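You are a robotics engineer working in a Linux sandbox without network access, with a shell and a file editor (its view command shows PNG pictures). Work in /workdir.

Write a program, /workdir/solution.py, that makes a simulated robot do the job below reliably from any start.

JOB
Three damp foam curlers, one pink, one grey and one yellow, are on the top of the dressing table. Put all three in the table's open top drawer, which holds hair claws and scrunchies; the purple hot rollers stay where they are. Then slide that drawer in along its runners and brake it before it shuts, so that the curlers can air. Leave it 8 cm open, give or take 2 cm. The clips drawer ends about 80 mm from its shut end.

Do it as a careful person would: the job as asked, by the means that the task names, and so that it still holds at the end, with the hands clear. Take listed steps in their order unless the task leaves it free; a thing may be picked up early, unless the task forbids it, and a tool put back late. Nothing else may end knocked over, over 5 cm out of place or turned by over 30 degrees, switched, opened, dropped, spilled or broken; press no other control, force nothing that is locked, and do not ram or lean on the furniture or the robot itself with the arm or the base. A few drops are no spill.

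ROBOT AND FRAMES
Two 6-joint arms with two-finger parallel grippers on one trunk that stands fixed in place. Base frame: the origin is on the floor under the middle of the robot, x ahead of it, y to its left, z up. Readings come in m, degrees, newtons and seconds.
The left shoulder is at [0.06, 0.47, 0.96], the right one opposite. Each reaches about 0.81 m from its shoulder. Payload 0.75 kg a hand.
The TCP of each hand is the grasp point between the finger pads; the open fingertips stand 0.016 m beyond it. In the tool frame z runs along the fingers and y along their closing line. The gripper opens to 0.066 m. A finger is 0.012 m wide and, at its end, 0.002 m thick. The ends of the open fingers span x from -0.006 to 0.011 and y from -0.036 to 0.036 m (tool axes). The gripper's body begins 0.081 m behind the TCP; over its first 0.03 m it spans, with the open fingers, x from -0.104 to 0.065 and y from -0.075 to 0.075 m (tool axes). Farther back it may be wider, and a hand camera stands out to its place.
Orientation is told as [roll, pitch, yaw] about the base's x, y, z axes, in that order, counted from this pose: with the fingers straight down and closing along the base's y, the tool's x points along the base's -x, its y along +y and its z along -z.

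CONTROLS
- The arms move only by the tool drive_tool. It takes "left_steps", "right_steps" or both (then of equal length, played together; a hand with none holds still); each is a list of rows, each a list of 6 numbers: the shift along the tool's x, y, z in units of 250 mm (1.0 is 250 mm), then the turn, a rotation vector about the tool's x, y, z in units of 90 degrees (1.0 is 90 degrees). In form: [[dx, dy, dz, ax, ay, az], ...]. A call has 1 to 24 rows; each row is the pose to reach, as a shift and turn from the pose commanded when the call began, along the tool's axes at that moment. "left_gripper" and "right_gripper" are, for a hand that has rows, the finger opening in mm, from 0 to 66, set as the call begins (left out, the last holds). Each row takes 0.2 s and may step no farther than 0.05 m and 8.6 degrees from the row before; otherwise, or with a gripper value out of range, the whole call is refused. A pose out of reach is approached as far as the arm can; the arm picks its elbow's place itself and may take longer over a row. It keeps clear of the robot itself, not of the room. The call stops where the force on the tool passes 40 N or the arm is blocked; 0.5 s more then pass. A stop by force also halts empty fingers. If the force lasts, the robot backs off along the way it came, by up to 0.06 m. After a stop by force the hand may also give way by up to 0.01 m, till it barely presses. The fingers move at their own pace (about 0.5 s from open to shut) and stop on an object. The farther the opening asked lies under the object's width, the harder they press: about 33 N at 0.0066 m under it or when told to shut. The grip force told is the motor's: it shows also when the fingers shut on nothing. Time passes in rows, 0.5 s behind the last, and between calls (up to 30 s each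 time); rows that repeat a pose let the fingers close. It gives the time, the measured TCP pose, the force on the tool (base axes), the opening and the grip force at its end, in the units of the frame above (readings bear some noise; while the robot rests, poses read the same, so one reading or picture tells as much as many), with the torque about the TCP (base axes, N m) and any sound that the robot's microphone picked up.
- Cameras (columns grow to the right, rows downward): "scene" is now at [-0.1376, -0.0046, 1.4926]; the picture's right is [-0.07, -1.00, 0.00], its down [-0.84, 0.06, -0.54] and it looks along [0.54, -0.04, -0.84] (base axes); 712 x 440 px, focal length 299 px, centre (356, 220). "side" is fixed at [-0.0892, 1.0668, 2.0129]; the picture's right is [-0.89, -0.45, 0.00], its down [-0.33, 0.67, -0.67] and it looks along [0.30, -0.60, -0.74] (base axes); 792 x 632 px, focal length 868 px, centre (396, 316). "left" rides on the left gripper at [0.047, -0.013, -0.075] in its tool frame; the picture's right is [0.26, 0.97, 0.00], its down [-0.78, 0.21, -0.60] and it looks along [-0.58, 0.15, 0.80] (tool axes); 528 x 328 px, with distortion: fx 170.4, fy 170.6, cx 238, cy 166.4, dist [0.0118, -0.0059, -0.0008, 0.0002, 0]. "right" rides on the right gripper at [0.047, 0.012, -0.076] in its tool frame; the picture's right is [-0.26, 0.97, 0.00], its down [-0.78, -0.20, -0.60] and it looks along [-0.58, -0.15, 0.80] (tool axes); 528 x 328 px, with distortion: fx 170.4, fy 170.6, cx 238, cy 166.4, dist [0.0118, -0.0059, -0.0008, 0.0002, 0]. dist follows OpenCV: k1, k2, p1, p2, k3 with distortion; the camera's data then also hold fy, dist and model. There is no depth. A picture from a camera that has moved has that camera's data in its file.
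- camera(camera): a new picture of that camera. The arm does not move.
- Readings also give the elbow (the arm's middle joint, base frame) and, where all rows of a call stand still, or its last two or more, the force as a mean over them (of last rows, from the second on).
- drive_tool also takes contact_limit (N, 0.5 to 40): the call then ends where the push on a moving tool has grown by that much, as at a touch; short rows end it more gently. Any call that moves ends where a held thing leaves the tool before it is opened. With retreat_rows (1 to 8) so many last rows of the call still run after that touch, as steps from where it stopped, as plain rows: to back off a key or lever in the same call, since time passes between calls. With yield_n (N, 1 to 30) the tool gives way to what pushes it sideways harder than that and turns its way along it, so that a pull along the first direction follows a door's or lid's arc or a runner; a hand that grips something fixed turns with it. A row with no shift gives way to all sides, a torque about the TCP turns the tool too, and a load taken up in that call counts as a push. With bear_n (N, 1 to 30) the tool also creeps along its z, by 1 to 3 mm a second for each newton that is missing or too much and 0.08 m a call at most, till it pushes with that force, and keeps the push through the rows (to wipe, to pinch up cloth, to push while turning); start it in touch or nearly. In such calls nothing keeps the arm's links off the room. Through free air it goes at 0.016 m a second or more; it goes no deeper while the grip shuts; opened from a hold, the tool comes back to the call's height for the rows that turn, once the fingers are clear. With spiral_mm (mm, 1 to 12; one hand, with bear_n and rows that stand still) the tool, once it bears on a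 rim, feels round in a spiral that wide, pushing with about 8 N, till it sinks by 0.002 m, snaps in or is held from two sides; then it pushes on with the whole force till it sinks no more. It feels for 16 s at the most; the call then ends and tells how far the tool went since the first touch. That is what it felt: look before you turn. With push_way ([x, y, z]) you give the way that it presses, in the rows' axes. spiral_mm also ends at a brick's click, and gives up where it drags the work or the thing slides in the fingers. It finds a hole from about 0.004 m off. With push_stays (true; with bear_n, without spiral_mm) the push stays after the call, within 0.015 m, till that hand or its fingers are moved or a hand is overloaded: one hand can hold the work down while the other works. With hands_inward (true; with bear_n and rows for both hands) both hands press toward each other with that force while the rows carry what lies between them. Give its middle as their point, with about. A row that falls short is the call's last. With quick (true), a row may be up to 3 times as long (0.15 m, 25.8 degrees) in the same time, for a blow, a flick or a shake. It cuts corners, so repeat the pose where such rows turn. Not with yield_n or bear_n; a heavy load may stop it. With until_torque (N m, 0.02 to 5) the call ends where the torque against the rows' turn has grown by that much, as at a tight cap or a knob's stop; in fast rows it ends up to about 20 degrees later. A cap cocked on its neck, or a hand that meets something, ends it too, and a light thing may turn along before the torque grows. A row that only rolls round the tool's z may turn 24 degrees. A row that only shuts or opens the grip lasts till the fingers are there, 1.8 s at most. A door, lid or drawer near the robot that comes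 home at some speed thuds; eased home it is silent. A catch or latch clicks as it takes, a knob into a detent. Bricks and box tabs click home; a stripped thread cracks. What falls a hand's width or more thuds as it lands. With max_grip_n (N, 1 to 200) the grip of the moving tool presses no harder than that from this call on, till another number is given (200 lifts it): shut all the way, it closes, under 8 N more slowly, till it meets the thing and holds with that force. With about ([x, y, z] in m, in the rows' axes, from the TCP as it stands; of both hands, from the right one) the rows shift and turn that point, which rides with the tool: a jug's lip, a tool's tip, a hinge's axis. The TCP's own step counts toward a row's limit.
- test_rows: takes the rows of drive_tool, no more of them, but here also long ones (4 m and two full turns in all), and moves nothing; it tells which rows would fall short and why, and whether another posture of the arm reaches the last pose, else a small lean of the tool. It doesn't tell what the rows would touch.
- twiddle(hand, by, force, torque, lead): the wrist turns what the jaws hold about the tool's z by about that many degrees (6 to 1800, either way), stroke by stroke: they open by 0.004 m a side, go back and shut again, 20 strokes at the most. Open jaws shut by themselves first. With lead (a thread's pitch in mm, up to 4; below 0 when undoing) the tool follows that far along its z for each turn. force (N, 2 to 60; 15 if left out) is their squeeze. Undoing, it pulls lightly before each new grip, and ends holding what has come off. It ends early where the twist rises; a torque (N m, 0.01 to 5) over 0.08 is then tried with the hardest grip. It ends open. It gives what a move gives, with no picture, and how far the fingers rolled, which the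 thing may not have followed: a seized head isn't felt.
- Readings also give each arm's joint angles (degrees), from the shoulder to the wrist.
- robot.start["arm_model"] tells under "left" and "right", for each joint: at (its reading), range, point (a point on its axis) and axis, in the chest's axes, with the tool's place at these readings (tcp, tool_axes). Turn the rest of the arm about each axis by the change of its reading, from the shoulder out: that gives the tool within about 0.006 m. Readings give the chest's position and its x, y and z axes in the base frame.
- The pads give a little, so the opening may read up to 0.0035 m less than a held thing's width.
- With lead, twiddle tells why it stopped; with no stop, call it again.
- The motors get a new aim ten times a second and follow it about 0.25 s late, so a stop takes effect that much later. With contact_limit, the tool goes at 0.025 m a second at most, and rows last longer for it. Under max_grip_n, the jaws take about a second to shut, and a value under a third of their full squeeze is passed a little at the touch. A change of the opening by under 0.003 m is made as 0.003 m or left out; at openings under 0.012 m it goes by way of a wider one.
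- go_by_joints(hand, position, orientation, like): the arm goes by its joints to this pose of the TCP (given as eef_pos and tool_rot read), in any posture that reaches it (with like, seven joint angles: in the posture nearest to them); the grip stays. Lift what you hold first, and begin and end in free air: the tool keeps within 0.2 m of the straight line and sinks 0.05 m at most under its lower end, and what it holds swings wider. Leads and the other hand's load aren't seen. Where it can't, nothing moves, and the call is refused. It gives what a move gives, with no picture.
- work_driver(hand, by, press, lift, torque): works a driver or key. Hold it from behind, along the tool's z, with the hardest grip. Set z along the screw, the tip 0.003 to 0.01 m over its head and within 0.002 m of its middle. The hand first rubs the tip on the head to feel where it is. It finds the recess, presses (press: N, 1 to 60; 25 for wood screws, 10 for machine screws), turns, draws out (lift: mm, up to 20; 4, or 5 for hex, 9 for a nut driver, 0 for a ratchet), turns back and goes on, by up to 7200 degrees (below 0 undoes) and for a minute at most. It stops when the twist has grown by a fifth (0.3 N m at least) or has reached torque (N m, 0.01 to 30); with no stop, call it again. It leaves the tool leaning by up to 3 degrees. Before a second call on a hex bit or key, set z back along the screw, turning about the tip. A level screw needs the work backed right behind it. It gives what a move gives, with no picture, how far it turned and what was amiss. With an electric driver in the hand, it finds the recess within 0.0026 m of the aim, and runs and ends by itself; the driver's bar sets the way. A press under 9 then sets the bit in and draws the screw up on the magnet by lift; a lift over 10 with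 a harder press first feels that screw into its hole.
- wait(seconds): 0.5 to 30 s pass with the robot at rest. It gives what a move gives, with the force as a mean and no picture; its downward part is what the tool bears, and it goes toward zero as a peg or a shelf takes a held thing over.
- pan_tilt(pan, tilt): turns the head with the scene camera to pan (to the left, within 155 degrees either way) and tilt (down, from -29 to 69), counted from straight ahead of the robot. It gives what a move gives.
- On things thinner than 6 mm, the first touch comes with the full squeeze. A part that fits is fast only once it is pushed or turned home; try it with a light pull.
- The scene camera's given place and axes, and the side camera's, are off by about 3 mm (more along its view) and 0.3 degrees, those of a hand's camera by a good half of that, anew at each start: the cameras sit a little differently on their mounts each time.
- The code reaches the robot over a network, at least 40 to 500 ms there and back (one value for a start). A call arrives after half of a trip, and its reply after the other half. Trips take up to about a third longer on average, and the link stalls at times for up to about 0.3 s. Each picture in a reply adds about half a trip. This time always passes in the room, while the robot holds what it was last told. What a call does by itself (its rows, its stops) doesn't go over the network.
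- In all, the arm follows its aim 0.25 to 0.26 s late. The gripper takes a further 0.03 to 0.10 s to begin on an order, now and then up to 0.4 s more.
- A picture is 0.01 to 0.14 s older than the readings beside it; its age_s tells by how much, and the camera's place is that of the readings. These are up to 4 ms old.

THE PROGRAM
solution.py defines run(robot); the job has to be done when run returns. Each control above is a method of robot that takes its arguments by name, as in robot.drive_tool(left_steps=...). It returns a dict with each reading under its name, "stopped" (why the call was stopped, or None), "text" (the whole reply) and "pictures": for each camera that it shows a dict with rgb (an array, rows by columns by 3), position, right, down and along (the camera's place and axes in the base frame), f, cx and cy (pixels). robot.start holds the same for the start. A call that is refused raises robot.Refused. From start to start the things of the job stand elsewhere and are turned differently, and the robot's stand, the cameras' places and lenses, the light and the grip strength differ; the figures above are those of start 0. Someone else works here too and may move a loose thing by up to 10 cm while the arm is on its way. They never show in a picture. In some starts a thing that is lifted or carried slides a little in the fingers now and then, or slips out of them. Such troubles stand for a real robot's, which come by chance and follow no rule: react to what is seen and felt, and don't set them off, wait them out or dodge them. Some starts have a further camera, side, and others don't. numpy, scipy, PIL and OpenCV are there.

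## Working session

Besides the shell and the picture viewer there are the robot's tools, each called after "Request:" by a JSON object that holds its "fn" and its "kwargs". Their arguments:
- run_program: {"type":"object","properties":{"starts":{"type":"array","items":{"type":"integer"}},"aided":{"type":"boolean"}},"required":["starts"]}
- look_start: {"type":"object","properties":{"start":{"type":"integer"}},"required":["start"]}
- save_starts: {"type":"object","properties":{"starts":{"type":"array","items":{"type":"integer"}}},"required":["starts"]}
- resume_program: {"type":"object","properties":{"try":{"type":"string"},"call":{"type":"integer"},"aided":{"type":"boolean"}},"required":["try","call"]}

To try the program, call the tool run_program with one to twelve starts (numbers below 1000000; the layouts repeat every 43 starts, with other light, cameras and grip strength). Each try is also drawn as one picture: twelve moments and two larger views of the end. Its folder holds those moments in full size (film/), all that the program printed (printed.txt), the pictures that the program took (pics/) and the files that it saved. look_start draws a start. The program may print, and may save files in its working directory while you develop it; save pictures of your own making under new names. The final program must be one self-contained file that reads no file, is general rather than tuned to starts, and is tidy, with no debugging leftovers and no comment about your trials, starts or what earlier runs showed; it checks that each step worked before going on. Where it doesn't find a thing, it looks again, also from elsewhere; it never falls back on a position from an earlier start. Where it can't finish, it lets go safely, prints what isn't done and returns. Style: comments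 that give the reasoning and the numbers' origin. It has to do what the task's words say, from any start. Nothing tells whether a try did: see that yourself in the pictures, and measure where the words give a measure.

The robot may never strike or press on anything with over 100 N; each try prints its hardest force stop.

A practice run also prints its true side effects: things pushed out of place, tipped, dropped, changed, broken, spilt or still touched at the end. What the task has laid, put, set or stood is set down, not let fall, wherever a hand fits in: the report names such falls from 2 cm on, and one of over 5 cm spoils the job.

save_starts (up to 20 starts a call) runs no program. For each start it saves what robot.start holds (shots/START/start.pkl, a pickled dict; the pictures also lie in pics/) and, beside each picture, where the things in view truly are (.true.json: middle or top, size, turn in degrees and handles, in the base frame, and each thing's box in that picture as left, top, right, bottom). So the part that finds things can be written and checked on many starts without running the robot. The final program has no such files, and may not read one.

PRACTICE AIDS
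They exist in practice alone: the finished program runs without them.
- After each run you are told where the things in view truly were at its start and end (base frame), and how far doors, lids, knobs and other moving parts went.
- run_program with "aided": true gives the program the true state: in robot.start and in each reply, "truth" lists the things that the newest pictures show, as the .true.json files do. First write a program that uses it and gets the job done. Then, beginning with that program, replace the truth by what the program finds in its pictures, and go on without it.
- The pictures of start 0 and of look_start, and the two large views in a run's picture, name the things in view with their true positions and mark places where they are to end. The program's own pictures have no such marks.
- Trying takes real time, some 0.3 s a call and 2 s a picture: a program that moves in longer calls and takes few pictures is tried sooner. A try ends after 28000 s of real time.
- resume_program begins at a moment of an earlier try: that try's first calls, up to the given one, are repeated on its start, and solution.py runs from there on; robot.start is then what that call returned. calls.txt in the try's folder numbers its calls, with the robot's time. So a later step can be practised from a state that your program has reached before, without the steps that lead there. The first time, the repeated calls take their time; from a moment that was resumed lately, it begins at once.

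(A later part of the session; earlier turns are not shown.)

```bash
cd /workdir/dev; sed -n 460,900p core.py
```

```text
        if not (within(sight.range, centre, view.origin) and region(centre) and 0.25 < size < 4
                and np.median(view.value[patch]) > sight.brightness):
            continue
        fits = [fit_curler(view, patch, Curler(colour, centre, np.eye(3)),
                           (0.03, 0.03, sight.height, sight.tilt, sight.tilt))]
        for heading in (0, 60, 120):
            lying = Curler(colour, view.on_level(pixel, level + RADIUS),
                           frame_about(turn(UP, heading)[:, 0], UP))
            fits.append(fit_curler(view, patch, lying, (0.03, sight.height, 0.03, sight.tilt, 60)))
        for curler in fits:
            # Standing, or lying along the view, it has much the same outline: the place
            # of the hole decides, and in doubt it still stands.
            score = curler.match + 0.4 * hole_darkness(view, curler) + 0.04 * curler.upright
            if score > best_score and curler.match > sight.match:
                best_score, best = score, curler
    return best


def find_near(view, guess, doubt):
    """The curler where it shows about as guessed, or None."""
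    shape = binary_dilation(guess.silhouette(view), iterations=20)
    least = 0.3 * guess.silhouette(view).sum()
    fits = [fit_curler(view, patch, guess, doubt)
            for patch in patches(view, guess.colour, purity=0.2)
            if patch.sum() > least and (patch & shape).any()]
    return max((fit for fit in fits if fit.match > 0.75), key=lambda fit: fit.match, default=None)


class Clutter:
    """The room that is left by the things which stand on a level, from one view."""

    def __init__(self, view, taken, level):
        self.view, self.level = view, level
        taken = cv2.medianBlur(np.uint8(taken), 3)
        self.pixels = cv2.distanceTransform(1 - taken, cv2.DIST_L2, 5)

    def room(self, points):
        """Things rise from the level, so a point is as free as the freest point that
        shows on the plumb line under it."""
        line = np.repeat(points[:, None], 5, 1)
        line[..., 2] = np.linspace(self.level, points[:, 2], 5).T
        return (self.view.sample(self.pixels, line, 10) * self.view.pixel_size(line)).max(1)


def top_clutter(view, table, curlers):
    """All on the top that is coloured or dark, but for the curlers, whose shape is known."""
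    taken = (view.saturation > 0.14) | (view.value < 0.45)
    taken &= table.from_base(view.all_on_level(TOP_Z))[..., 0] > 0
    for curler in curlers:
        taken &= ~binary_dilation(curler.silhouette(view), iterations=3)
    return Clutter(view, taken, TOP_Z)


def drawer_clutter(view, table):
    """All that shows through the drawer's mouth and is not its wood."""
    u = table.from_base(view.all_on_level(FRONT_Z))[..., 0]
    taken = (abs(view.hue - 35) > 9) | (view.saturation < 0.22) | (view.value < 0.15)
    return Clutter(view, taken & (u > 0.006 - table.gap) & (u < 0), FLOOR_Z)


# -------------------------------------------------------------------- moving

class Arm:
    """One arm, with the curler that it holds (in the tool frame), if any."""

    def __init__(self, robot, readings, side):
        self.robot, self.readings, self.side = robot, readings, side
        self.shoulder = SHOULDER[side]
        self.outward = np.sign(self.shoulder[1])
        self.held = None

    @property
    def position(self):
        return np.array(self.readings[self.side + "_eef_pos"])

    @property
    def axes(self):
        angles = self.readings[self.side + "_tool_rot"]
        return Rotation.from_euler("xyz", angles, degrees=True).as_matrix() @ aim(0, 0)

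    @property
    def opening(self):
        return self.readings[self.side + "_opening"]

    @property
    def span(self):
        return np.linalg.norm(self.wrist(self.position, self.axes))

    @property
    def slant(self):
        """The angle by which the held curler's free end points below the fingers' line."""
        return np.degrees(np.arctan2(self.held.axis[0], self.held.axis[2]))

    def wrist(self, position, axes):
        """The wrist's place, counted from the shoulder, for a pose of the tool."""
        return position - HAND * axes[:, 2] - self.shoulder

    def posture(self, position, axes):
        """The upper arm's rise above level and the wrist's flex (degrees) for a pose.

        Only flex downward and sideways counts. The hand gets straight above the forearm's
        line only through a straight wrist, where the forearm would have to spin at once."""
        wrist = self.wrist(position, axes)
        span = np.linalg.norm(wrist)
        rise = np.arcsin(wrist[2] / span)
        bend = np.arccos(min(span / (UPPER_ARM + FOREARM), 1))  # the two links are nearly alike
        down, aside, along = axes[:, 2] @ aim(heading_of(wrist), 90 + np.degrees(rise - bend))
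        return np.degrees([rise + bend, np.arctan2(np.hypot(max(down, 0), aside), along)])

    def spare_reach(self, position, axes):
        """How much farther out the wrist could be; negative if the pose is not to be had."""
        wrist = self.wrist(position, axes)
        # A wholly straight arm could not correct itself.
        spare = UPPER_ARM + FOREARM - 0.01 - np.linalg.norm(wrist)
        # The joints' ranges end with the upper arm 9 degrees above level and the flex at 126.
        rise, flex = self.posture(position, axes)
        if spare < 0 or np.hypot(*wrist[:2]) < 0.06 or rise < 12 or flex > 120:
            return -1.0
        return min(spare, 0.001 * (flex - LEAST_FLEX))  # a degree counts as 0.001 m

    def raised(self, position, heading):
        """Tool axes for that place, raised toward `heading` as far as the reach asks."""
        return max((aim(heading, pitch) for pitch in range(40, 76, 5)),
                   key=lambda axes: min(self.spare_reach(position, axes), 0.02))

    def drive(self, rows, **options):
        steps = {self.side + "_steps": np.asarray(rows).tolist()}
        self.readings.update(self.robot.drive_tool(**steps, **options))
        return self.readings["stopped"]

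    def twist_to(self, axes):
        return Rotation.from_matrix(self.axes.T @ axes).as_rotvec(degrees=True)

    def part_way(self, position, axes, share):
        """The pose at that share of the straight way to another."""
        twist = Rotation.from_rotvec(share * self.twist_to(axes), degrees=True).as_matrix()
        return self.position + share * (position - self.position), self.axes @ twist

    def detour(self, position, axes):
        """A pose with the fingers dipped, to go by where the straight way would straighten
        the wrist; else None."""
        way = [self.part_way(position, axes, share) for share in np.linspace(0, 1, 21)]
        flexes = [self.posture(*pose)[1] for pose in way]
        if min(flexes) > min(1.5 * LEAST_FLEX, 0.75 * flexes[0], 0.75 * flexes[-1]):
            return None
        place, turned = way[np.argmin(flexes)]
        for dip in range(10, 61, 10):
            # The wrist rises instead of moving outward, which keeps it within reach.
            dipped = turn(unit(np.cross(UP, turned[:, 2])), dip) @ turned
            pose = place + HAND * (dipped - turned)[:, 2] * [1, 1, 0], dipped
            if self.posture(*pose)[1] > 2.5 * LEAST_FLEX:
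                break
        return pose

    def rows_toward(self, position, axes, step):
        """One call's rows for a straight move, and whether they go all the way.

        They are reckoned from the measured pose but added to the commanded one, so the
        command keeps the lead that the soft joints need."""
        twist = self.twist_to(axes)
        # Easing in and out makes the middle rows 1.3 times as long as the mean. A row may
        # turn 8.6 degrees, and a call takes 24 of them.
        needed = 1.3 * max(np.linalg.norm(position - self.position) / step,
                           np.linalg.norm(twist) / 8.3)
        calls = int(needed / 24) + 1
        time = np.linspace(0, 1, int(needed / calls) + 2)[1:]
        # A turning hand swings the wrist outward: keep the elbow from straightening on the way.
        longest = np.clip(max(self.span, np.linalg.norm(self.wrist(position, axes))), 0.58, 0.6)
        rows = []
        for share in (time - 0.3 * np.sin(2 * np.pi * time) / (2 * np.pi)) / calls:
            place, turned = self.part_way(position, axes, share)
            wrist = self.wrist(place, turned)
            way = place - self.position - unit(wrist) * max(np.linalg.norm(wrist) - longest, 0)
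            rows.append([*way @ self.axes / 0.25, *share * twist / 90])
        return rows, calls == 1

    def move(self, position, axes=None, step=BRISK, insist=True):
        """Go to a pose, straight if the wrist allows it, by `step` a row at most."""
        axes = self.axes if axes is None else axes
        if pose := self.detour(position, axes):
            self.move_straight(*pose, step, insist)
        self.move_straight(position, axes, step, insist)

    def move_straight(self, position, axes, step, insist):
        last_span = np.linalg.norm(self.wrist(position, axes))
        for _ in range(5):
            rows, all_the_way = self.rows_toward(position, axes, step)
            stopped = self.drive(rows)
            self.check_hold()
            # Friction leaves the hand up to 0.06 m and 6 degrees short.
            arrived = (within(0.08, position, self.position)
                       and np.linalg.norm(self.twist_to(axes)) < 15)
            if stopped:
                # As a nearly straight arm draws in, its friction alone can read as 40 N. It
                # is past that once the wrist is within 0.55 m, and sooner at a brisk pace.
                if not (insist and "force" in stopped and self.span > max(0.55, last_span - 0.005)):
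                    raise Stopped(f"the {self.side} arm was {stopped}")
                step = BRISK
            elif all_the_way and arrived:
                return
        raise Stopped(f"the {self.side} arm does not get where it is sent")

    def lower(self, position, axes):
        """Go down to a pose, or till the hand bears on something. Returns the height left.

        The force reading swings by 40 N where the elbow reverses, so a touch is told by
        the lag instead. The soft arm presses by about 0.5 N for each mm of it."""
        lag = 0.0
        while (rest := self.position[2] - position[2]) > 0.004 and lag < 0.018:
            goal = position + max(rest - 0.022 + lag / 1.2, 0) * UP
            try:
                self.move(goal, axes, step=0.008, insist=False)
            except Stopped:
                break
            lag = max(lag + self.position[2] - goal[2], 0)
        return self.position[2] - position[2]

    def set_fingers(self, opening, rows=1):
        self.drive(np.zeros((rows, 6)), max_grip_n=GRIP_N,
                   **{self.side + "_gripper": round(1000 * opening)})

    def grip(self, curler):
        """Shut the fingers on a curler; its axis is to point to the end that stays free."""
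        self.set_fingers(0, rows=8)  # the foam goes on yielding for a second
        held = curler.into(self.position, self.axes)
        flat = [1, 0, 1]  # the pads bring it into their middle plane
        self.held = Curler(held.colour, held.centre * flat, frame_about(held.axis * flat, TOOL_Y))
        self.check_hold()

    def release(self, opening=WIDE):
        self.held = None
        self.set_fingers(opening)

    def check_hold(self):
        if self.held and self.opening < EMPTY:
            colour, self.held = self.held.colour, None
            raise Mishap(f"the {colour} curler is not in the {self.side} hand")

    def still_holds(self):
        """Shut the fingers anew and tell whether there is a curler between them."""
        if self.held:
            self.set_fingers(0, rows=4)
            if self.opening < EMPTY:
                self.held = None
        return self.held is not None

    def load(self):
        """The held curler in the base frame. The pads give by about 0.002 m."""
        return Curler(self.held.colour, self.position + self.axes @ self.held.centre,
                      self.axes @ self.held.frame, self.opening + 0.002)

    def rise(self):
        """Go straight up out of the drawer, or from among the things on the top."""
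        if self.position[2] < CLEAR_Z - 0.01:
            self.move(np.append(self.position[:2], max(CLEAR_Z, self.position[2] + 0.06)))

    def park(self):
        """Draw the hand in, high beside its shoulder, where it hides nothing of the work."""
        place = self.shoulder + [0.2, 0.13 * self.outward, 0.17]
        if not within(0.03, place, self.position):
            self.rise()
            self.move(place, aim(0, 0))
        if self.readings[self.side + "_joint angles"][5] < 0:
            # The wrist has folded over backward, and straight moves would keep it so.
            self.readings.update(self.robot.go_by_joints(
                hand=self.side, position=place.tolist(), orientation=[0, 0, 0],
                like=[0, 0, 0, 90, 0, 90, 0]))


# ------------------------------------------------------------------ planning

Grasp = namedtuple("Grasp", "arm curler axes opening score")
Berth = namedtuple("Berth", "position axes tilt score")


def grip_point(curler, axes):
    """The TCP's place for a grip on the half that the curler's axis points away from."""
    return curler.centre - curler.axis * (LENGTH / 2 - GRIP_INSET) - axes @ PAD


def pointing_from(curler, axes):
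    """The same curler, with its axis pointing away from a hand that has those axes."""
    flip = 1 if curler.axis @ axes[:, 2] > 0 else -1
    return Curler(curler.colour, curler.centre, curler.frame * [flip, 1, flip], curler.width)


def shortfall(curler, axes):
    """How far the TCP has to stay above the grip point, because the open fingertips would
    else meet the table beside a lying curler."""
    return 0 if curler.upright else max(-(TIP_CORNERS @ axes[2]).min() - RADIUS + 0.002, 0)


def pick_point(curler, axes):
    return grip_point(pointing_from(curler, axes), axes) + shortfall(curler, axes) * UP


def hand_spheres(position, axes, opening):
    finger = FINGER + [0, opening / 2, 0, 0]
    spheres = np.vstack([finger, finger * [1, -1, 1, 1], BODY])
    return position + spheres[:, :3] @ axes.T, spheres[:, 3]


def room_round(centres, radii, curlers, clutter):
    """The least gap between some spheres and the things near them."""
    gaps = [clutter.room(centres)] + [curler.distance(centres) for curler in curlers]
    return (np.min(gaps, 0) - radii).min()


def grasp_choices(arm, curler):
    """Tool axes that take the curler by its sides, each with a cost in m of clearance.

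    The hand comes from the robot's side and is always raised a little. That keeps its
    bracket from hanging over what stands behind the curlers, and adds to the reach."""
    radial = heading_of(curler.centre - arm.shoulder)
    if curler.upright:
        for swing, pitch in product(range(-45, 46, 15), range(25, 71, 5)):
            yield aim(radial + swing, pitch), 1e-4 * (abs(swing) + abs(pitch - 30))
        return
    for end, skew, pitch, lean in product((1, -1), range(-45, 46, 15), (20, 32, 45, 58),
                                          (0, -10, 10)):
        heading = heading_of(end * curler.axis) + skew  # the closing pads turn it by the skew
        if np.cos(np.radians(heading - radial)) > -0.2:
            cost = 8e-6 * skew ** 2 + 6e-4 * abs(lean) + 1e-4 * abs(pitch - 32)
            yield turn(turn(UP, heading)[:, 0], lean) @ aim(heading, pitch), cost


def hover_point(arm, point, axes):
    """Back along the fingers and up to the carrying height: within reach if `point` is."""
    hover = np.append((point - STAND_OFF * axes[:, 2])[:2], CARRY_Z)
    homeward = unit((arm.shoulder - hover) * [1, 1, 0])
    choices = (hover + back * homeward for back in np.arange(0, 0.1, 0.01))
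    return next((place for place in choices if arm.spare_reach(place, axes) > 0.01), hover)


def plan_grasp(arm, curler, others, clutter):
    """The grasp within reach that keeps the hand clearest of other things, or None."""
    best = None
    for axes, cost in grasp_choices(arm, curler):
        point = pick_point(curler, axes)
        way_in = [point - back * axes[:, 2] for back in np.linspace(0, STAND_OFF, 4)]
        spare = min(arm.spare_reach(place, axes) for place in way_in)
        if spare < 0:
            continue
        for opening in (WIDE, AJAR):
            centres, radii = map(np.concatenate, zip(*(hand_spheres(place, axes, opening)
                                                       for place in way_in)))
            room = room_round(centres, radii, others, clutter)
            into_top = min((centres[:, 2] - radii).min() - TOP_Z, 0)
            # 0.02 m covers the errors of camera and arm; more room adds nothing.
            score = (min(room, 0.02) + into_top + 0.4 * min(spare, 0.025) - cost
                     - 0.2 * (WIDE - opening))
            if best is None or score > best.score:
                best = Grasp(arm, curler, axes, opening, score)
    return best


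def plan_berth(arm, holds, table, clutter, stowed):
    """Where and how the arm can set a curler on the drawer's floor, or None. `holds` lists
    the hand's possible tilts, each with the curler as it would lie in the hand.

    The drawer's mouth is 0.18 m wide. The gripper is 0.17 m across its camera and bracket
    but 0.15 m along its rail, so it goes in with the rail across the mouth, midway."""
    heading = table.heading - 90 * arm.outward

    def floor_room(spot, along):
        spot = spot[None] + along * table.leftward
        return np.min([clutter.room(spot)]
                      + [other.distance(spot + RADIUS * UP) for other in stowed]) - RADIUS

    best = None
    for tilt, held in holds:
        slope = np.degrees(np.arccos(min(abs(aim(0, tilt)[2] @ held.axis), 1)))
        stands = slope < 20
        axes = turn(table.leftward, -LEAN) @ aim(heading, tilt)
        foot = axes @ (held.centre + stands * held.axis * LENGTH / 2)
        foot[2] = (held.rims() @ axes[2]).min()
        askew = max(min(slope, 90 - slope) - 8, 0)  # from 8 degrees it settles gently
        # The soft wrist leans some 2 degrees less than it reads: 0.004 m at the rail.
        u = -table.gap / 2 + (foot - axes @ RAIL) @ table.inward - 0.004
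        for v in np.arange(-0.15, 0.151, 0.005):
            spot = table.to_base([u, v, FLOOR_Z])
            position = spot - foot
            spare = min(arm.spare_reach(np.append(position[:2], z), axes)
                        for z in (position[2] - 0.01, WALL_Z, CLEAR_Z))
            centres, radii = hand_spheres(position, axes, WIDE)
            low = centres[:, 2] - radii < WALL_Z + 0.02
            outermost = (abs(table.from_base(centres[low])[:, 1]) + radii[low]).max()
            if spare < 0 or outermost > WALL_HALF - 0.03:
                continue
            room = min([floor_room(spot, along) for along in ([0] if stands else [-0.02, 0, 0.02])]
                       + [(other.distance(centres) - radii).min() for other in stowed])
            # Room counts most. Then fill the row tightly from the left, the curlers' side,
            # where the next one would find room too.
            score = (4 * min(room, BERTH_ROOM) + min(floor_room(spot, -0.045), BERTH_ROOM)
                     + 0.08 * v + 0.3 * min(spare, 0.02) - 8e-4 * askew - 1e-4 * abs(tilt))
            if best is None or score > best.score:
                best = Berth(position, axes, tilt, score)
    return best


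def upright_hold(tilt):
    """How a hand that is raised by `tilt` holds an upright curler, in the tool frame."""
    frame = turn(TOOL_Y, tilt)
    return Curler(None, PAD + frame[:, 2] * (LENGTH / 2 - GRIP_INSET), frame)


# ------------------------------------------------------------------- the job

class Job:
    def __init__(self, robot):
        self.robot = robot
        self.readings = dict(robot.start)
        self.arms = [Arm(robot, self.readings, side) for side in ("left", "right")]
        self.whites = {}
        self.table = self.top = self.floor = None
        self.waiting = {}  # the curlers that are seen on the top, by colour
        self.stowed = {}   # those in the drawer
        # Where each hand tries to pass the drawer's mouth, in which it has 0.012 m a side.
        self.lanes = {arm: deque([0.0, -0.012, 0.012]) for arm in self.arms}

    # ---- looking

    def look(self, camera):
        """A new view. Each camera's colour cast is taken from the marble once."""
        picture = self.robot.camera(camera=camera)["pictures"][camera]
        view = View(picture, self.whites.get(camera))
        if self.table and camera not in self.whites:
            white = view.marble_white(self.table)
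            if white is not None:
                self.whites[camera] = white
                view.balance(white)
        return view

    def face(self, point):
        """Turn the head camera, which sits about at (-0.13, 0, 1.5), to a point."""
        sight = point - [-0.13, 0.0, 1.5]
        tilt = np.degrees(np.arcsin(-unit(sight)[2]))
        self.robot.pan_tilt(pan=float(heading_of(sight)), tilt=float(min(tilt, 68)))

    def face_work(self):
        self.face(self.table.to_base([0.0, 0.15, TOP_Z]))
```

```bash
cd /workdir/dev; sed -n 900,1400p core.py
```

```text
        self.face(self.table.to_base([0.0, 0.15, TOP_Z]))

    def locate_table(self):
        for arm in self.arms:
            arm.park()
        for y in (0.1, 0.45, -0.3, 0.25, -0.1):
            self.face(np.array([0.5, y, TOP_Z]))
            self.table = find_table(self.look("scene"))
            if self.table:
                self.face_work()
                return
        raise Mishap("the open drawer was not found")

    def on_top(self, point):
        u, v, _ = self.table.from_base(point)
        return -0.04 < u < 0.45 and -0.3 < v < 0.9  # with a margin for the cameras' errors

    def in_drawer(self, point):
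        u, v, _ = self.table.from_base(point)
        return -self.table.gap < u < 0.2 and abs(v) < WALL_HALF

    def missing(self):
        return [c for c in HUES if c not in self.waiting and c not in self.stowed]

    def survey(self):
        """With the arms out of the way, see what is on the top and in the drawer."""
        for arm in self.arms:
            arm.park()
        view = self.look("scene")
        self.table = find_table(view) or self.table
        # A curler counts as stowed while its colour shows within 0.04 m (12 pixels) of its berth.
        self.stowed = {colour: curler for colour, curler in self.stowed.items() if 20 < np.sum(
            view.foam(colour) & binary_dilation(curler.silhouette(view), iterations=12))}
        self.waiting = {}
        for colour in self.missing():
            if curler := find_resting(view, colour, TOP_Z, self.on_top, HEAD_SIGHT):
                self.waiting[colour] = curler
        if not self.waiting and self.missing():
            self.search()
        self.top = top_clutter(view, self.table, self.waiting.values())
        self.floor = drawer_clutter(view, self.table)

    def search(self):
        """Look for missing curlers with the hands' cameras: over the top, and only then in
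        the drawer, where a scrunchie might pass for one."""
        for u, v in ((0.1, 0.25), (0.1, 0.45), (0.05, 0.65), (0.05, 0.0), (-0.08, 0.0)):
            place = self.table.to_base([u, v, CARRY_Z])
            arm = min(self.arms, key=lambda arm: np.linalg.norm(place - arm.shoulder))
            axes = aim(heading_of(place - arm.shoulder), 25)
            place = hover_point(arm, place, axes)
            if arm.spare_reach(place, axes) < 0:
                continue
            self.other(arm).park()
            arm.move(place, axes)
            view = self.look(arm.side)
            for colour in self.missing():
                if curler := find_resting(view, colour, TOP_Z, self.on_top, HAND_SIGHT):
                    self.waiting[colour] = curler
                elif u < 0 and (curler := find_resting(view, colour, FLOOR_Z, self.in_drawer,
                                                       HAND_SIGHT)):
                    self.stowed[colour] = curler
            if self.waiting:
                return
        for arm in self.arms:
            arm.park()

    # ---- taking a curler from the top

    def choose_grasp(self):
        """The clearest grasp; among equals the nearest, which frees the way to the others."""
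        grasps = []
        for arm, curler in product(self.arms, self.waiting.values()):
            others = [other for other in self.waiting.values() if other is not curler]
            if grasp := plan_grasp(arm, curler, others, self.top):
                grasps.append(grasp)
        if not grasps:
            raise Mishap("no curler on the top is within reach")
        return max(grasps, key=lambda grasp: grasp.score
                   - 0.02 * np.linalg.norm(grasp.curler.centre - grasp.arm.shoulder))

    def look_again(self, arm, wanted, slack):
        """Take the wanted curler's place from the hand's camera. Tells whether that curler or
        a neighbour in full view is off by `slack` more than that camera's 5 degrees explain."""
        view, changed = self.look(arm.side), False
        for colour, known in list(self.waiting.items()):
            leeway = slack + np.radians(5) * np.linalg.norm(known.centre - view.origin)
            in_place = partial(within, leeway, known.centre)
            # Where a curler is expected, a poorer outline will do than elsewhere.
            seen = (find_resting(view, colour, TOP_Z, self.on_top, HAND_SIGHT) or
                    find_resting(view, colour, TOP_Z, in_place, HAND_SIGHT._replace(match=0.75)))
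            moved = seen and not in_place(seen.centre)
            if known is wanted:
                if seen is None:
                    raise Mishap(f"the {colour} curler is no longer where it was seen")
                self.waiting[colour] = seen
                changed |= moved or abs(seen.axis @ known.axis) < 0.95
            elif moved and view.shows(seen.rims()):
                self.waiting[colour], changed = seen, True
        return changed

    def approach(self):
        """Hover before a curler. Plan anew if the hand's camera shows that any was moved.

        The first new plan rests on a new survey, which has the curlers and the things
        round them in one picture. After that the hand's camera has the last word."""
        for first in (True, False, False, False):
            grasp = self.choose_grasp()
            arm = grasp.arm
            self.other(arm).park()
            point = pick_point(grasp.curler, grasp.axes)
            hover = hover_point(arm, point, grasp.axes)
            arm.move(hover, grasp.axes)
            arm.move(point - STAND_OFF * grasp.axes[:, 2], grasp.axes)
            # The head camera errs by 0.01 m. After a new survey, a small miss is the arm's.
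            changed = self.look_again(arm, grasp.curler, 0.01 if first else 0.025)
            curler = self.waiting[grasp.curler.colour]
            if not changed and arm.spare_reach(pick_point(curler, grasp.axes), grasp.axes) >= 0:
                return grasp._replace(curler=curler)
            arm.move(hover, grasp.axes)
            if first:
                self.survey()
        raise Mishap("the curlers do not stay put")

    def close_in(self, arm, curler, axes, point_on, doubt):
        """Bring the open fingers round a curler by the hand's own camera, and shut them.
        The arm's errors cancel as the curler comes between the pads."""
        # Across the curler, the pads are 0.012 m wide. Along the closing line the fingers
        # have 0.008 m or more to spare. Along the curler, a grip 0.005 m off still holds.
        tolerance = np.array([0.0035, 0.005, 0.005])
        # A joint that reverses sticks for up to 0.03 m, so a miss that one nudge does
        # not nearly cure gets a new run-up.
        for back, leeway in 2 * [(0.055, 0), (0.02, 0), (0, 1), (0, 1.7)]:
            arm.move(point_on(curler, axes) - back * axes[:, 2], axes, step=0.02)
            seen = find_near(self.look(arm.side), curler, doubt)
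            if seen is None or not within(0.025, seen.centre, curler.centre):
                raise Mishap(f"the {curler.colour} curler is not before the {arm.side} hand")
            curler = seen
            miss = (point_on(curler, axes) - arm.position) @ frame_about(curler.axis, axes[:, 1])
            if np.all(abs(miss) < leeway * tolerance):
                arm.grip(pointing_from(curler, axes))
                return
        raise Mishap(f"the {arm.side} hand does not get round the {curler.colour} curler")

    def pick(self):
        """Take a curler and lift it. Returns the arm."""
        arm, curler, axes, opening, _ = self.approach()
        hover = hover_point(arm, pick_point(curler, axes), axes)
        if abs(arm.opening - opening) > 0.003:
            arm.release(opening)
        doubt = (0.015, 0.015, 0.007, 4, 4) if curler.upright else (0.015, 0.007, 0.015, 4, 15)
        try:
            self.close_in(arm, curler, axes, pick_point, doubt)
            del self.waiting[curler.colour]
            # Straight up at first; the joints' friction swallows 0.03 m of this.
            arm.move(arm.position + 0.06 * UP - 0.015 * axes[:, 2], axes, step=0.02)
            arm.move(hover, axes)
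        except Mishap:
            if not arm.held:
                arm.release(opening)
                arm.move(hover, axes)
            raise
        return arm

    # ---- passing it to the other hand

    def other(self, arm):
        return self.arms[arm is self.arms[0]]

    def berth(self, arm, holds=None):
        holds = holds or [(tilt, arm.held) for tilt in range(-35, 41, 5)]
        return plan_berth(arm, holds, self.table, self.floor, self.stowed.values())

    def bring_over_drawer(self, arm, position, axes):
        """Carry along the top as far as the drawer, not across the open floor."""
        u, v, _ = self.table.from_base(arm.position)
        if abs(v) > WALL_HALF:
            corner = self.table.to_base([min(u, 0.03), np.sign(v) * (WALL_HALF - 0.03), CARRY_Z])
            arm.move(corner, arm.raised(corner, heading_of(corner - arm.shoulder)))
        arm.move(position, axes)

    def hand_over(self, giver, tilt):
        """Pass the curler on above the drawer. The giver rolls over so that the free end
        points at the taker, whose fingers close crosswise to the giver's and so cannot
        meet them. The taker grips askew by the tilt that it will need in the drawer."""
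        taker, side = self.other(giver), giver.outward
        # Midway between the shoulders, as far as that is well over the drawer.
        line = self.table.to_base(grid([-self.table.gap / 2], np.linspace(-0.1, 0.1, 11), [1.0]))
        place = min(line.reshape(-1, 3), key=lambda point: abs(point[1]))
        # The hands share the slant so that neither wrist comes near to straight. A curler
        # that was taken lying points up from the fingers already and needs no roll.
        pitch = 90 - 0.4 * abs(giver.slant)
        rolls = (90, 180) if giver.slant > 0 else (0,)
        turns = [giver.raised(place, -90 * side)]
        turns += [aim(-90 * side, pitch, -roll * side) for roll in rolls]
        self.bring_over_drawer(giver, place, turns[0])
        done = 1
        try:
            for axes in turns[1:]:
                giver.move(place, axes)
                done += 1
            self.take_from(giver, taker, tilt)
        finally:
            # Back the way it turned: the wrist's roll ends at 175 degrees.
            for axes in reversed(turns[:min(done, len(turns) - 1)]):
                giver.move(place + [0, 0.17 * side, 0.05], axes)
        return taker

    def take_from(self, giver, taker, tilt):
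        doubt = (0.015, 0.015, 0.015, 6, 12)
        for tries_left in (2, 1, 0):
            if taker.opening < WIDE - 0.003:
                taker.release()
            curler = giver.load()
            for back in (STAND_OFF + 0.02, STAND_OFF):
                # The camera's side of the hand faces the robot, clear of the table.
                closing = np.cross(curler.axis, [1.0, 0.0, 0.0])
                axes = frame_about(-curler.axis, closing) @ turn(TOOL_Y, -tilt)
                ready = grip_point(pointing_from(curler, axes), axes) - back * axes[:, 2]
                taker.move(ready, axes)
                giver.check_hold()
                curler = find_near(self.look(taker.side), curler, doubt) or curler
            try:
                self.close_in(taker, pointing_from(curler, axes), axes, grip_point, doubt)
                self.ease_off(giver, taker)
                break
            except Mishap:
                holds = giver.still_holds()
                taker.release()
                taker.move(ready, axes)
                if not (holds and tries_left):
                    raise
        away = giver.position - 0.07 * giver.load().axis
        giver.release()
        giver.move(away, step=0.02)
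        taker.check_hold()

    @staticmethod
    def ease_off(giver, taker):
        """As the giver eases, the foam flattens the other way. The taker's fingers follow
        it by 0.002 m or more, down to 0.02 m, and the giver steadies it till they have."""
        before = taker.opening
        for _ in range(3):
            giver.set_fingers(giver.opening + 0.0035, rows=4)
            taker.check_hold()
            if taker.opening > max(before - 0.001, 0.022):
                raise Mishap(f"the {taker.side} hand is not on the curler")
            if taker.opening < giver.opening - 0.004:
                return

    # ---- setting it down

    def line_up(self, arm):
        """Hover over a berth, and see on the way whether the curler has slid in the fingers."""
        if berth := self.berth(arm):
            above = np.append(berth.position[:2], CLEAR_Z)
            self.bring_over_drawer(arm, hover_point(arm, above, berth.axes), berth.axes)
            seen = find_near(self.look(arm.side), arm.load(), (0.008, 0.001, 0.012, 2, 10))
            if seen and seen.match > 0.87:
                arm.held = seen.into(arm.position, arm.axes)
            return self.berth(arm) or berth
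        raise Mishap(f"the {arm.side} hand does not reach the drawer's floor")

    def stow(self, arm):
        """Set the held curler on the drawer's floor and take the hand out."""
        berth = self.line_up(arm)
        for lane in list(self.lanes[arm]):
            position, axes = berth.position + lane * self.table.inward, berth.axes
            above = np.append(position[:2], CLEAR_Z)
            arm.move(above, axes)
            # This far down only the fingers are in the mouth; from there on, feel the way.
            arm.move(np.append(position[:2], FRONT_Z + 0.02), axes, step=0.02)
            # Aim 0.005 m deep, as the arm may read that much low; a scrunchie is 0.02 m thick.
            if arm.lower(position - 0.005 * UP, axes) < 0.035:
                break
            self.lanes[arm].rotate(-1)  # the hand met the mouth: that lane comes last from now on
            arm.move(above, axes, step=0.02)
        else:
            raise Mishap("the hand does not get down into the drawer")
        self.stowed[arm.held.colour] = arm.load()
        arm.release(AJAR)
        arm.move(position + 0.06 * UP, axes, step=0.012)
        arm.move(above, axes, step=0.025)

    def put_back(self, arm):
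        """Set a curler that cannot be stowed on the freest part of the top within reach."""
        pitch = (arm.slant + 15) % 90 - 15  # at which the curler stands, or else lies
        spots = grid(np.arange(0.04, 0.2, 0.02), np.arange(-0.25, 0.55, 0.02), [TOP_Z])
        choices = []
        for spot, lean in product(self.table.to_base(spots.reshape(-1, 3)), (0, LEAN)):
            axes = aim(heading_of(spot - arm.shoulder), pitch + lean)
            position = spot - (arm.held.rims() @ axes[2]).min() * UP
            if min(arm.spare_reach(position + up * UP, axes) for up in (0, 0.06)) > 0.005:
                centres, radii = hand_spheres(position, axes, AJAR)
                room = room_round(np.vstack([centres, spot]), np.append(radii, LENGTH / 2),
                                  self.waiting.values(), self.top)
                from_edge = self.table.from_base(spot)[0] - LENGTH / 2
                choices.append((min(room, from_edge) - 1e-3 * lean, position, axes))
        if not choices:
            raise Mishap(f"the {arm.side} hand finds no place to set its curler down")
        _, position, axes = max(choices, key=lambda choice: choice[0])
        hover = hover_point(arm, position, axes)
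        arm.rise()
        arm.move(hover_point(arm, arm.position, arm.axes))
        arm.move(hover, axes)
        arm.move(position + 0.06 * UP, axes)
        arm.lower(position - 0.005 * UP, axes)
        arm.release(AJAR)
        arm.move(position + 0.06 * UP, axes, step=0.012)
        arm.move(hover, axes)

    def free_hands(self):
        for arm in self.arms:
            if arm.still_holds():
                self.other(arm).release()
                self.other(arm).park()
                self.put_back(arm)

    def deliver(self, arm):
        """Stow the held curler, by the other hand if that one has a clearly better berth."""
        own = self.berth(arm)
        passed = self.berth(self.other(arm), [(t, upright_hold(t)) for t in range(0, 26, 5)])
        if passed and (own is None or passed.score > own.score + 0.016):  # 0.004 m of room
            arm = self.hand_over(arm, passed.tilt)
        self.stow(arm)

    def stow_curlers(self):
        """Three rounds do it; the others are for curlers that were moved or have slipped."""
        for _ in range(10):
            self.survey()
            if not self.waiting:
                return
            try:
                self.deliver(self.pick())
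            except Mishap as mishap:
                print(f"Trying again: {mishap}.")
                self.free_hands()
        self.survey()

    # ---- the drawer

    def measure_opening(self):
        """Bring the drawer's opening up to date; False if its front is hidden."""
        opening = find_opening(self.look("scene"), self.table)
        self.table.opening = opening or self.table.opening
        return opening is not None

    def reach_before_drawer(self, u, z):
        """Put shut fingertips before the drawer's front, as near to its middle as an arm
        reaches all the way in. Returns that arm."""
        table, axes = self.table, aim(self.table.heading, PUSH_PITCH[0])
        last = u + table.opening - WANTED_OPENING
        choices = [(min(0.03, *(arm.spare_reach(table.to_base(place), axes) for place in
                                ([u, v, CLEAR_Z], [u, v, z], [last, v, z]))) - 0.1 * abs(v), arm, v)
                   for v in np.linspace(-0.15, 0.15, 7) for arm in reversed(self.arms)]
        _, arm, v = max(choices, key=lambda choice: choice[0])
        arm.set_fingers(0)
        arm.move(table.to_base([u, v, CLEAR_Z]), axes)
        arm.move(table.to_base([u, v, FRONT_Z + 0.05]), axes)
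        if arm.lower(table.to_base([u, v, z]), axes) > 0.012:
            arm.park()
            raise Mishap("the fingers do not get down before the drawer")
        return arm

    def slide_drawer(self):
        """Slide the drawer in with the fingertips on its front, in ever shorter and slower
        strokes, measuring after each, so that it comes to rest at the wanted opening.

        A stretching arm's friction reads as 20 N and more, which together with the drawer's
        drag would pass the 40 N stop. So the hand pushes by swinging from the wrist."""
        table = self.table
        trail = FRONT_THICKNESS + 0.012  # of the TCP behind the front's inner face, in touch
        first, z = -table.gap - trail - 0.023, FRONT_Z - 0.016
        arm = self.reach_before_drawer(first, z)
        u, v, _ = table.from_base(arm.position)
        hanging = aim(table.heading, PUSH_PITCH[0])
        try:
            for _ in range(30):
                rest = table.opening - WANTED_OPENING
                if rest < OPENING_TOLERANCE / 6:
                    break
                stroke = np.clip(0.7 * rest, 0.007, 0.025)
                pitch = np.degrees(np.arcsin(arm.axes[:, 2] @ table.inward + stroke / HAND))
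                if pitch > PUSH_PITCH[1]:  # off the front, bring the wrist up for a new swing
                    arm.move(table.to_base([u - 0.03, v, z]), hanging)
                    u, v, _ = table.from_base(arm.position)
                    continue
                arm.move(table.to_base([u + stroke, v, z]), aim(table.heading, pitch),
                         step=min(0.006, stroke / 3))
                (u, v, _), before = table.from_base(arm.position), table.opening
                table.opening = min(before, SETBACK - u - trail)  # holds while the front is hidden
                if self.measure_opening() and table.opening < before - 0.003:
                    trail = -table.gap - u
        finally:
            arm.move(table.to_base([max(u - 0.05, first), v, z + 0.01]), hanging, step=0.015)
            arm.park()

    def do(self):
        self.locate_table()
        self.stow_curlers()
        if self.waiting:
            raise Mishap("not all curlers could be taken from the top")
        for _ in range(4):
            try:
                self.slide_drawer()
            except Mishap as mishap:
                print(f"Starting over at the drawer: {mishap}.")
            if not self.measure_opening():
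                self.locate_table()
            if self.table.opening < WANTED_OPENING + OPENING_TOLERANCE / 2:
                break

    def let_go(self):
        """Set down what a hand still holds and draw the hands in, as far as each step goes."""
        for step in [self.free_hands] + [arm.park for arm in self.arms]:
            try:
                step()
            except (Mishap, self.robot.Refused) as mishap:
                print(f"The hands are not clear: {mishap}.")

    def report(self):
        undone = [f"the {colour} curler is not seen in the drawer"
                  for colour in HUES if colour not in self.stowed]
        if self.table is None or abs(self.table.opening - WANTED_OPENING) > OPENING_TOLERANCE:
            undone.append("the drawer does not stand 8 cm open")
        if undone:
            print("Not done: " + "; ".join(undone) + ".")
        else:
            print(f"Done: the curlers are in the drawer, {1000 * self.table.opening:.0f} mm open.")


def run(robot):
    job = Job(robot)
    try:
        job.do()
    except (Mishap, robot.Refused) as mishap:
        print(f"Giving up: {mishap}.")
        job.let_go()
    job.report()
```

```bash
cd /workdir/dev; sed -n 66,84p ../runs/034_start602684/trace.txt | cut -c1-260; echo ...; sed -n 116,134p ../runs/034_start602684/trace.txt | cut -c1-260; ls ../runs/034_start604173; grep -n -i "stop\|limit" ../runs/034_start604173/*.txt | cut -c1-300 | head
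```

```text
43.1 l stow<deliver at [-76  19 925] err [-6.  -1.5 -4.8] 1deg F [ 1 -1  5] op 0.0199 q [ 42  11 103 -13  48  -4] 
44.9 l stow<deliver at [-72  23 840] err [0.4 1.2 2.6] 0deg F [ 1 -1  5] op 0.0199 q [ 41  20 109 -17  34   1] 
46.3 l lower<stow at [-71  25 819] err [ 1.4  2.7 -0.7] 0deg F [2 0 7] op 0.0199 q [ 41  22 111 -19  30   4] 
47.8 l lower<stow at [-73  23 797] err [-0.5  0.   0.7] 0deg F [ 2 -1  6] op 0.0199 q [ 42  25 111 -21  27   6] 
49.2 l lower<stow at [-74  23 776] err [-0.5 -0.3 -0.6] 0deg F [ 2 -2  7] op 0.0199 q [ 42  28 111 -23  24   8] 
50.6 l lower<stow at [-74  24 755] err [ 0.3 -0.3 -0.2] 0deg F [1 0 5] op 0.0199 q [ 42  31 111 -27  22  13] 
52.0 l lower<stow at [-73  26 732] err [ 2.9 -0.2  1.2] 0deg F [-3  4  7] op 0.0199 q [ 42  35 111 -32  19  17] 
53.5 l lower<stow at [-72  24 712] err [-0.1  1.4 -1.9] 0deg F [-5  6  9] op 0.0199 q [ 42  38 110 -36  17  22] 
54.5 l lower<stow at [-72  21 711] err [-3.6  2.3 -3.9] 1deg F [-11  14  22] op 0.0199 q [ 41  38 110 -36  16  21] 
55.3 l lower<stow at [-72  19 711] err [-5.5  2.4 -3.3] 1deg F [-11  15  25] op 0.0199 q [ 41  39 110 -37  15  22] 
56.6 l lower<stow at [-72  20 711] err [-5.   2.7 -3.7] 1deg F [1 2 4] op 0.0199 q [ 42  39 110 -37  16  23] row 2 (left hand): the force on the tool passed its limit at 40 N (the readings
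57.7 l fingers (0.05,) 0.05 0.0661 0.1 
59.7 l stow<deliver at [-73  30 759] err [ 8.8 -2.1  9.9] 2deg F [  5  -2 -11] op 0.05 q [ 41  30 111 -24  24  10] 
62.1 l stow<deliver at [-76  27 917] err [ 3.7 -3.   0.8] 0deg F [ 2  0 -8] op 0.05 q [ 42  11 105 -13  46  -2] 
66.0 l park<survey at [  54  437 1131] err [ 1.6  0.3 -1.5] 2deg F [-6 -5 -9] op 0.05 q [-35 -21  98   2 103 -35] 
  [pic 10 scene] 
     find_table (array([487.1, 223.2]), 38.4, 0.2126) 
     find_resting grey [ 93.8 339.3 891.1] tilt 0 m 0.94 
     find_resting yellow [ 52.2 494.  891. ] tilt 0 m 0.93 
...
93.6 l stow<deliver at [-77 -56 922] err [-0.6 -1.5 -3.3] 1deg F [-7  6  2] op 0.0199 q [ 43  20  92 -12  40  -4] 
95.5 l stow<deliver at [-74 -63 845] err [-5.6  1.6  0.5] 0deg F [ 1 -2  6] op 0.0199 q [ 42  28  96 -16  28   0] 
96.9 l lower<stow at [-74 -58 821] err [0.  0.5 1.5] 0deg F [ 1 -2  5] op 0.0199 q [ 42  30  98 -18  25   3] 
98.3 l lower<stow at [-73 -56 799] err [ 1.2  1.5 -0.1] 0deg F [3 0 6] op 0.0199 q [ 42  33  99 -22  22   7] 
99.7 l lower<stow at [-75 -54 775] err [ 3.6 -0.6  1.3] 1deg F [-6  6  6] op 0.0199 q [ 43  36  99 -24  19   9] 
101.2 l lower<stow at [-75 -57 753] err [ 0.2 -0.4 -0.4] 0deg F [-8  8  7] op 0.0199 q [ 43  39  98 -27  17  13] 
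102.6 l lower<stow at [-74 -58 731] err [-0.6  0.3 -0. ] 0deg F [-7  8  8] op 0.0199 q [ 42  42  97 -31  14  17] 
104.0 l lower<stow at [-70 -59 714] err [-2.9  5.1 -1.7] 1deg F [-4 11 12] op 0.0199 q [ 42  45  97 -39  13  25] 
105.0 l lower<stow at [-71 -62 714] err [-8.2  6.  -5.7] 1deg F [-10  17  23] op 0.0199 q [ 42  45  96 -40  12  25] 
106.0 l lower<stow at [-70 -63 715] err [-9.3  6.4 -5.6] 2deg F [-4 20 26] op 0.0199 q [ 42  45  96 -41  12  26] 
107.0 l fingers (0.05,) 0.05 0.0661 0.0 stopped in row 1 (left hand): the force on the tool passed its limit at 40 N (the readings are from after the stop); the commanded pose is now the measured one
108.8 l stow<deliver at [-74 -54 756] err [ 8.7 -1.9 10.7] 1deg F [ 10  -9 -11] op 0.05 q [ 42  38  98 -25  18  10] 
111.2 l stow<deliver at [-75 -54 916] err [ 4.4 -1.   1.6] 1deg F [  2  -1 -10] op 0.05 q [ 43  21  93 -12  40  -3] 
115.6 l park<survey at [  54  440 1126] err [3.8 2.8 3.1] 3deg F [-5 -6 -9] op 0.05 q [-36 -21  99   3 102 -36] 
  [pic 16 scene] 
     find_table (array([487.1, 223.2]), 38.4, 0.2126) 
     find_resting grey [ 93.9 339.4 891.1] tilt 0 m 0.94 
     plan_grasp left grey pitch 25 swing 0 open 0.066 score 26.7 
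     plan_grasp None 
calls.txt
film
film.png
log.pkl
pics
printed.txt
solution.py
trace.txt
```

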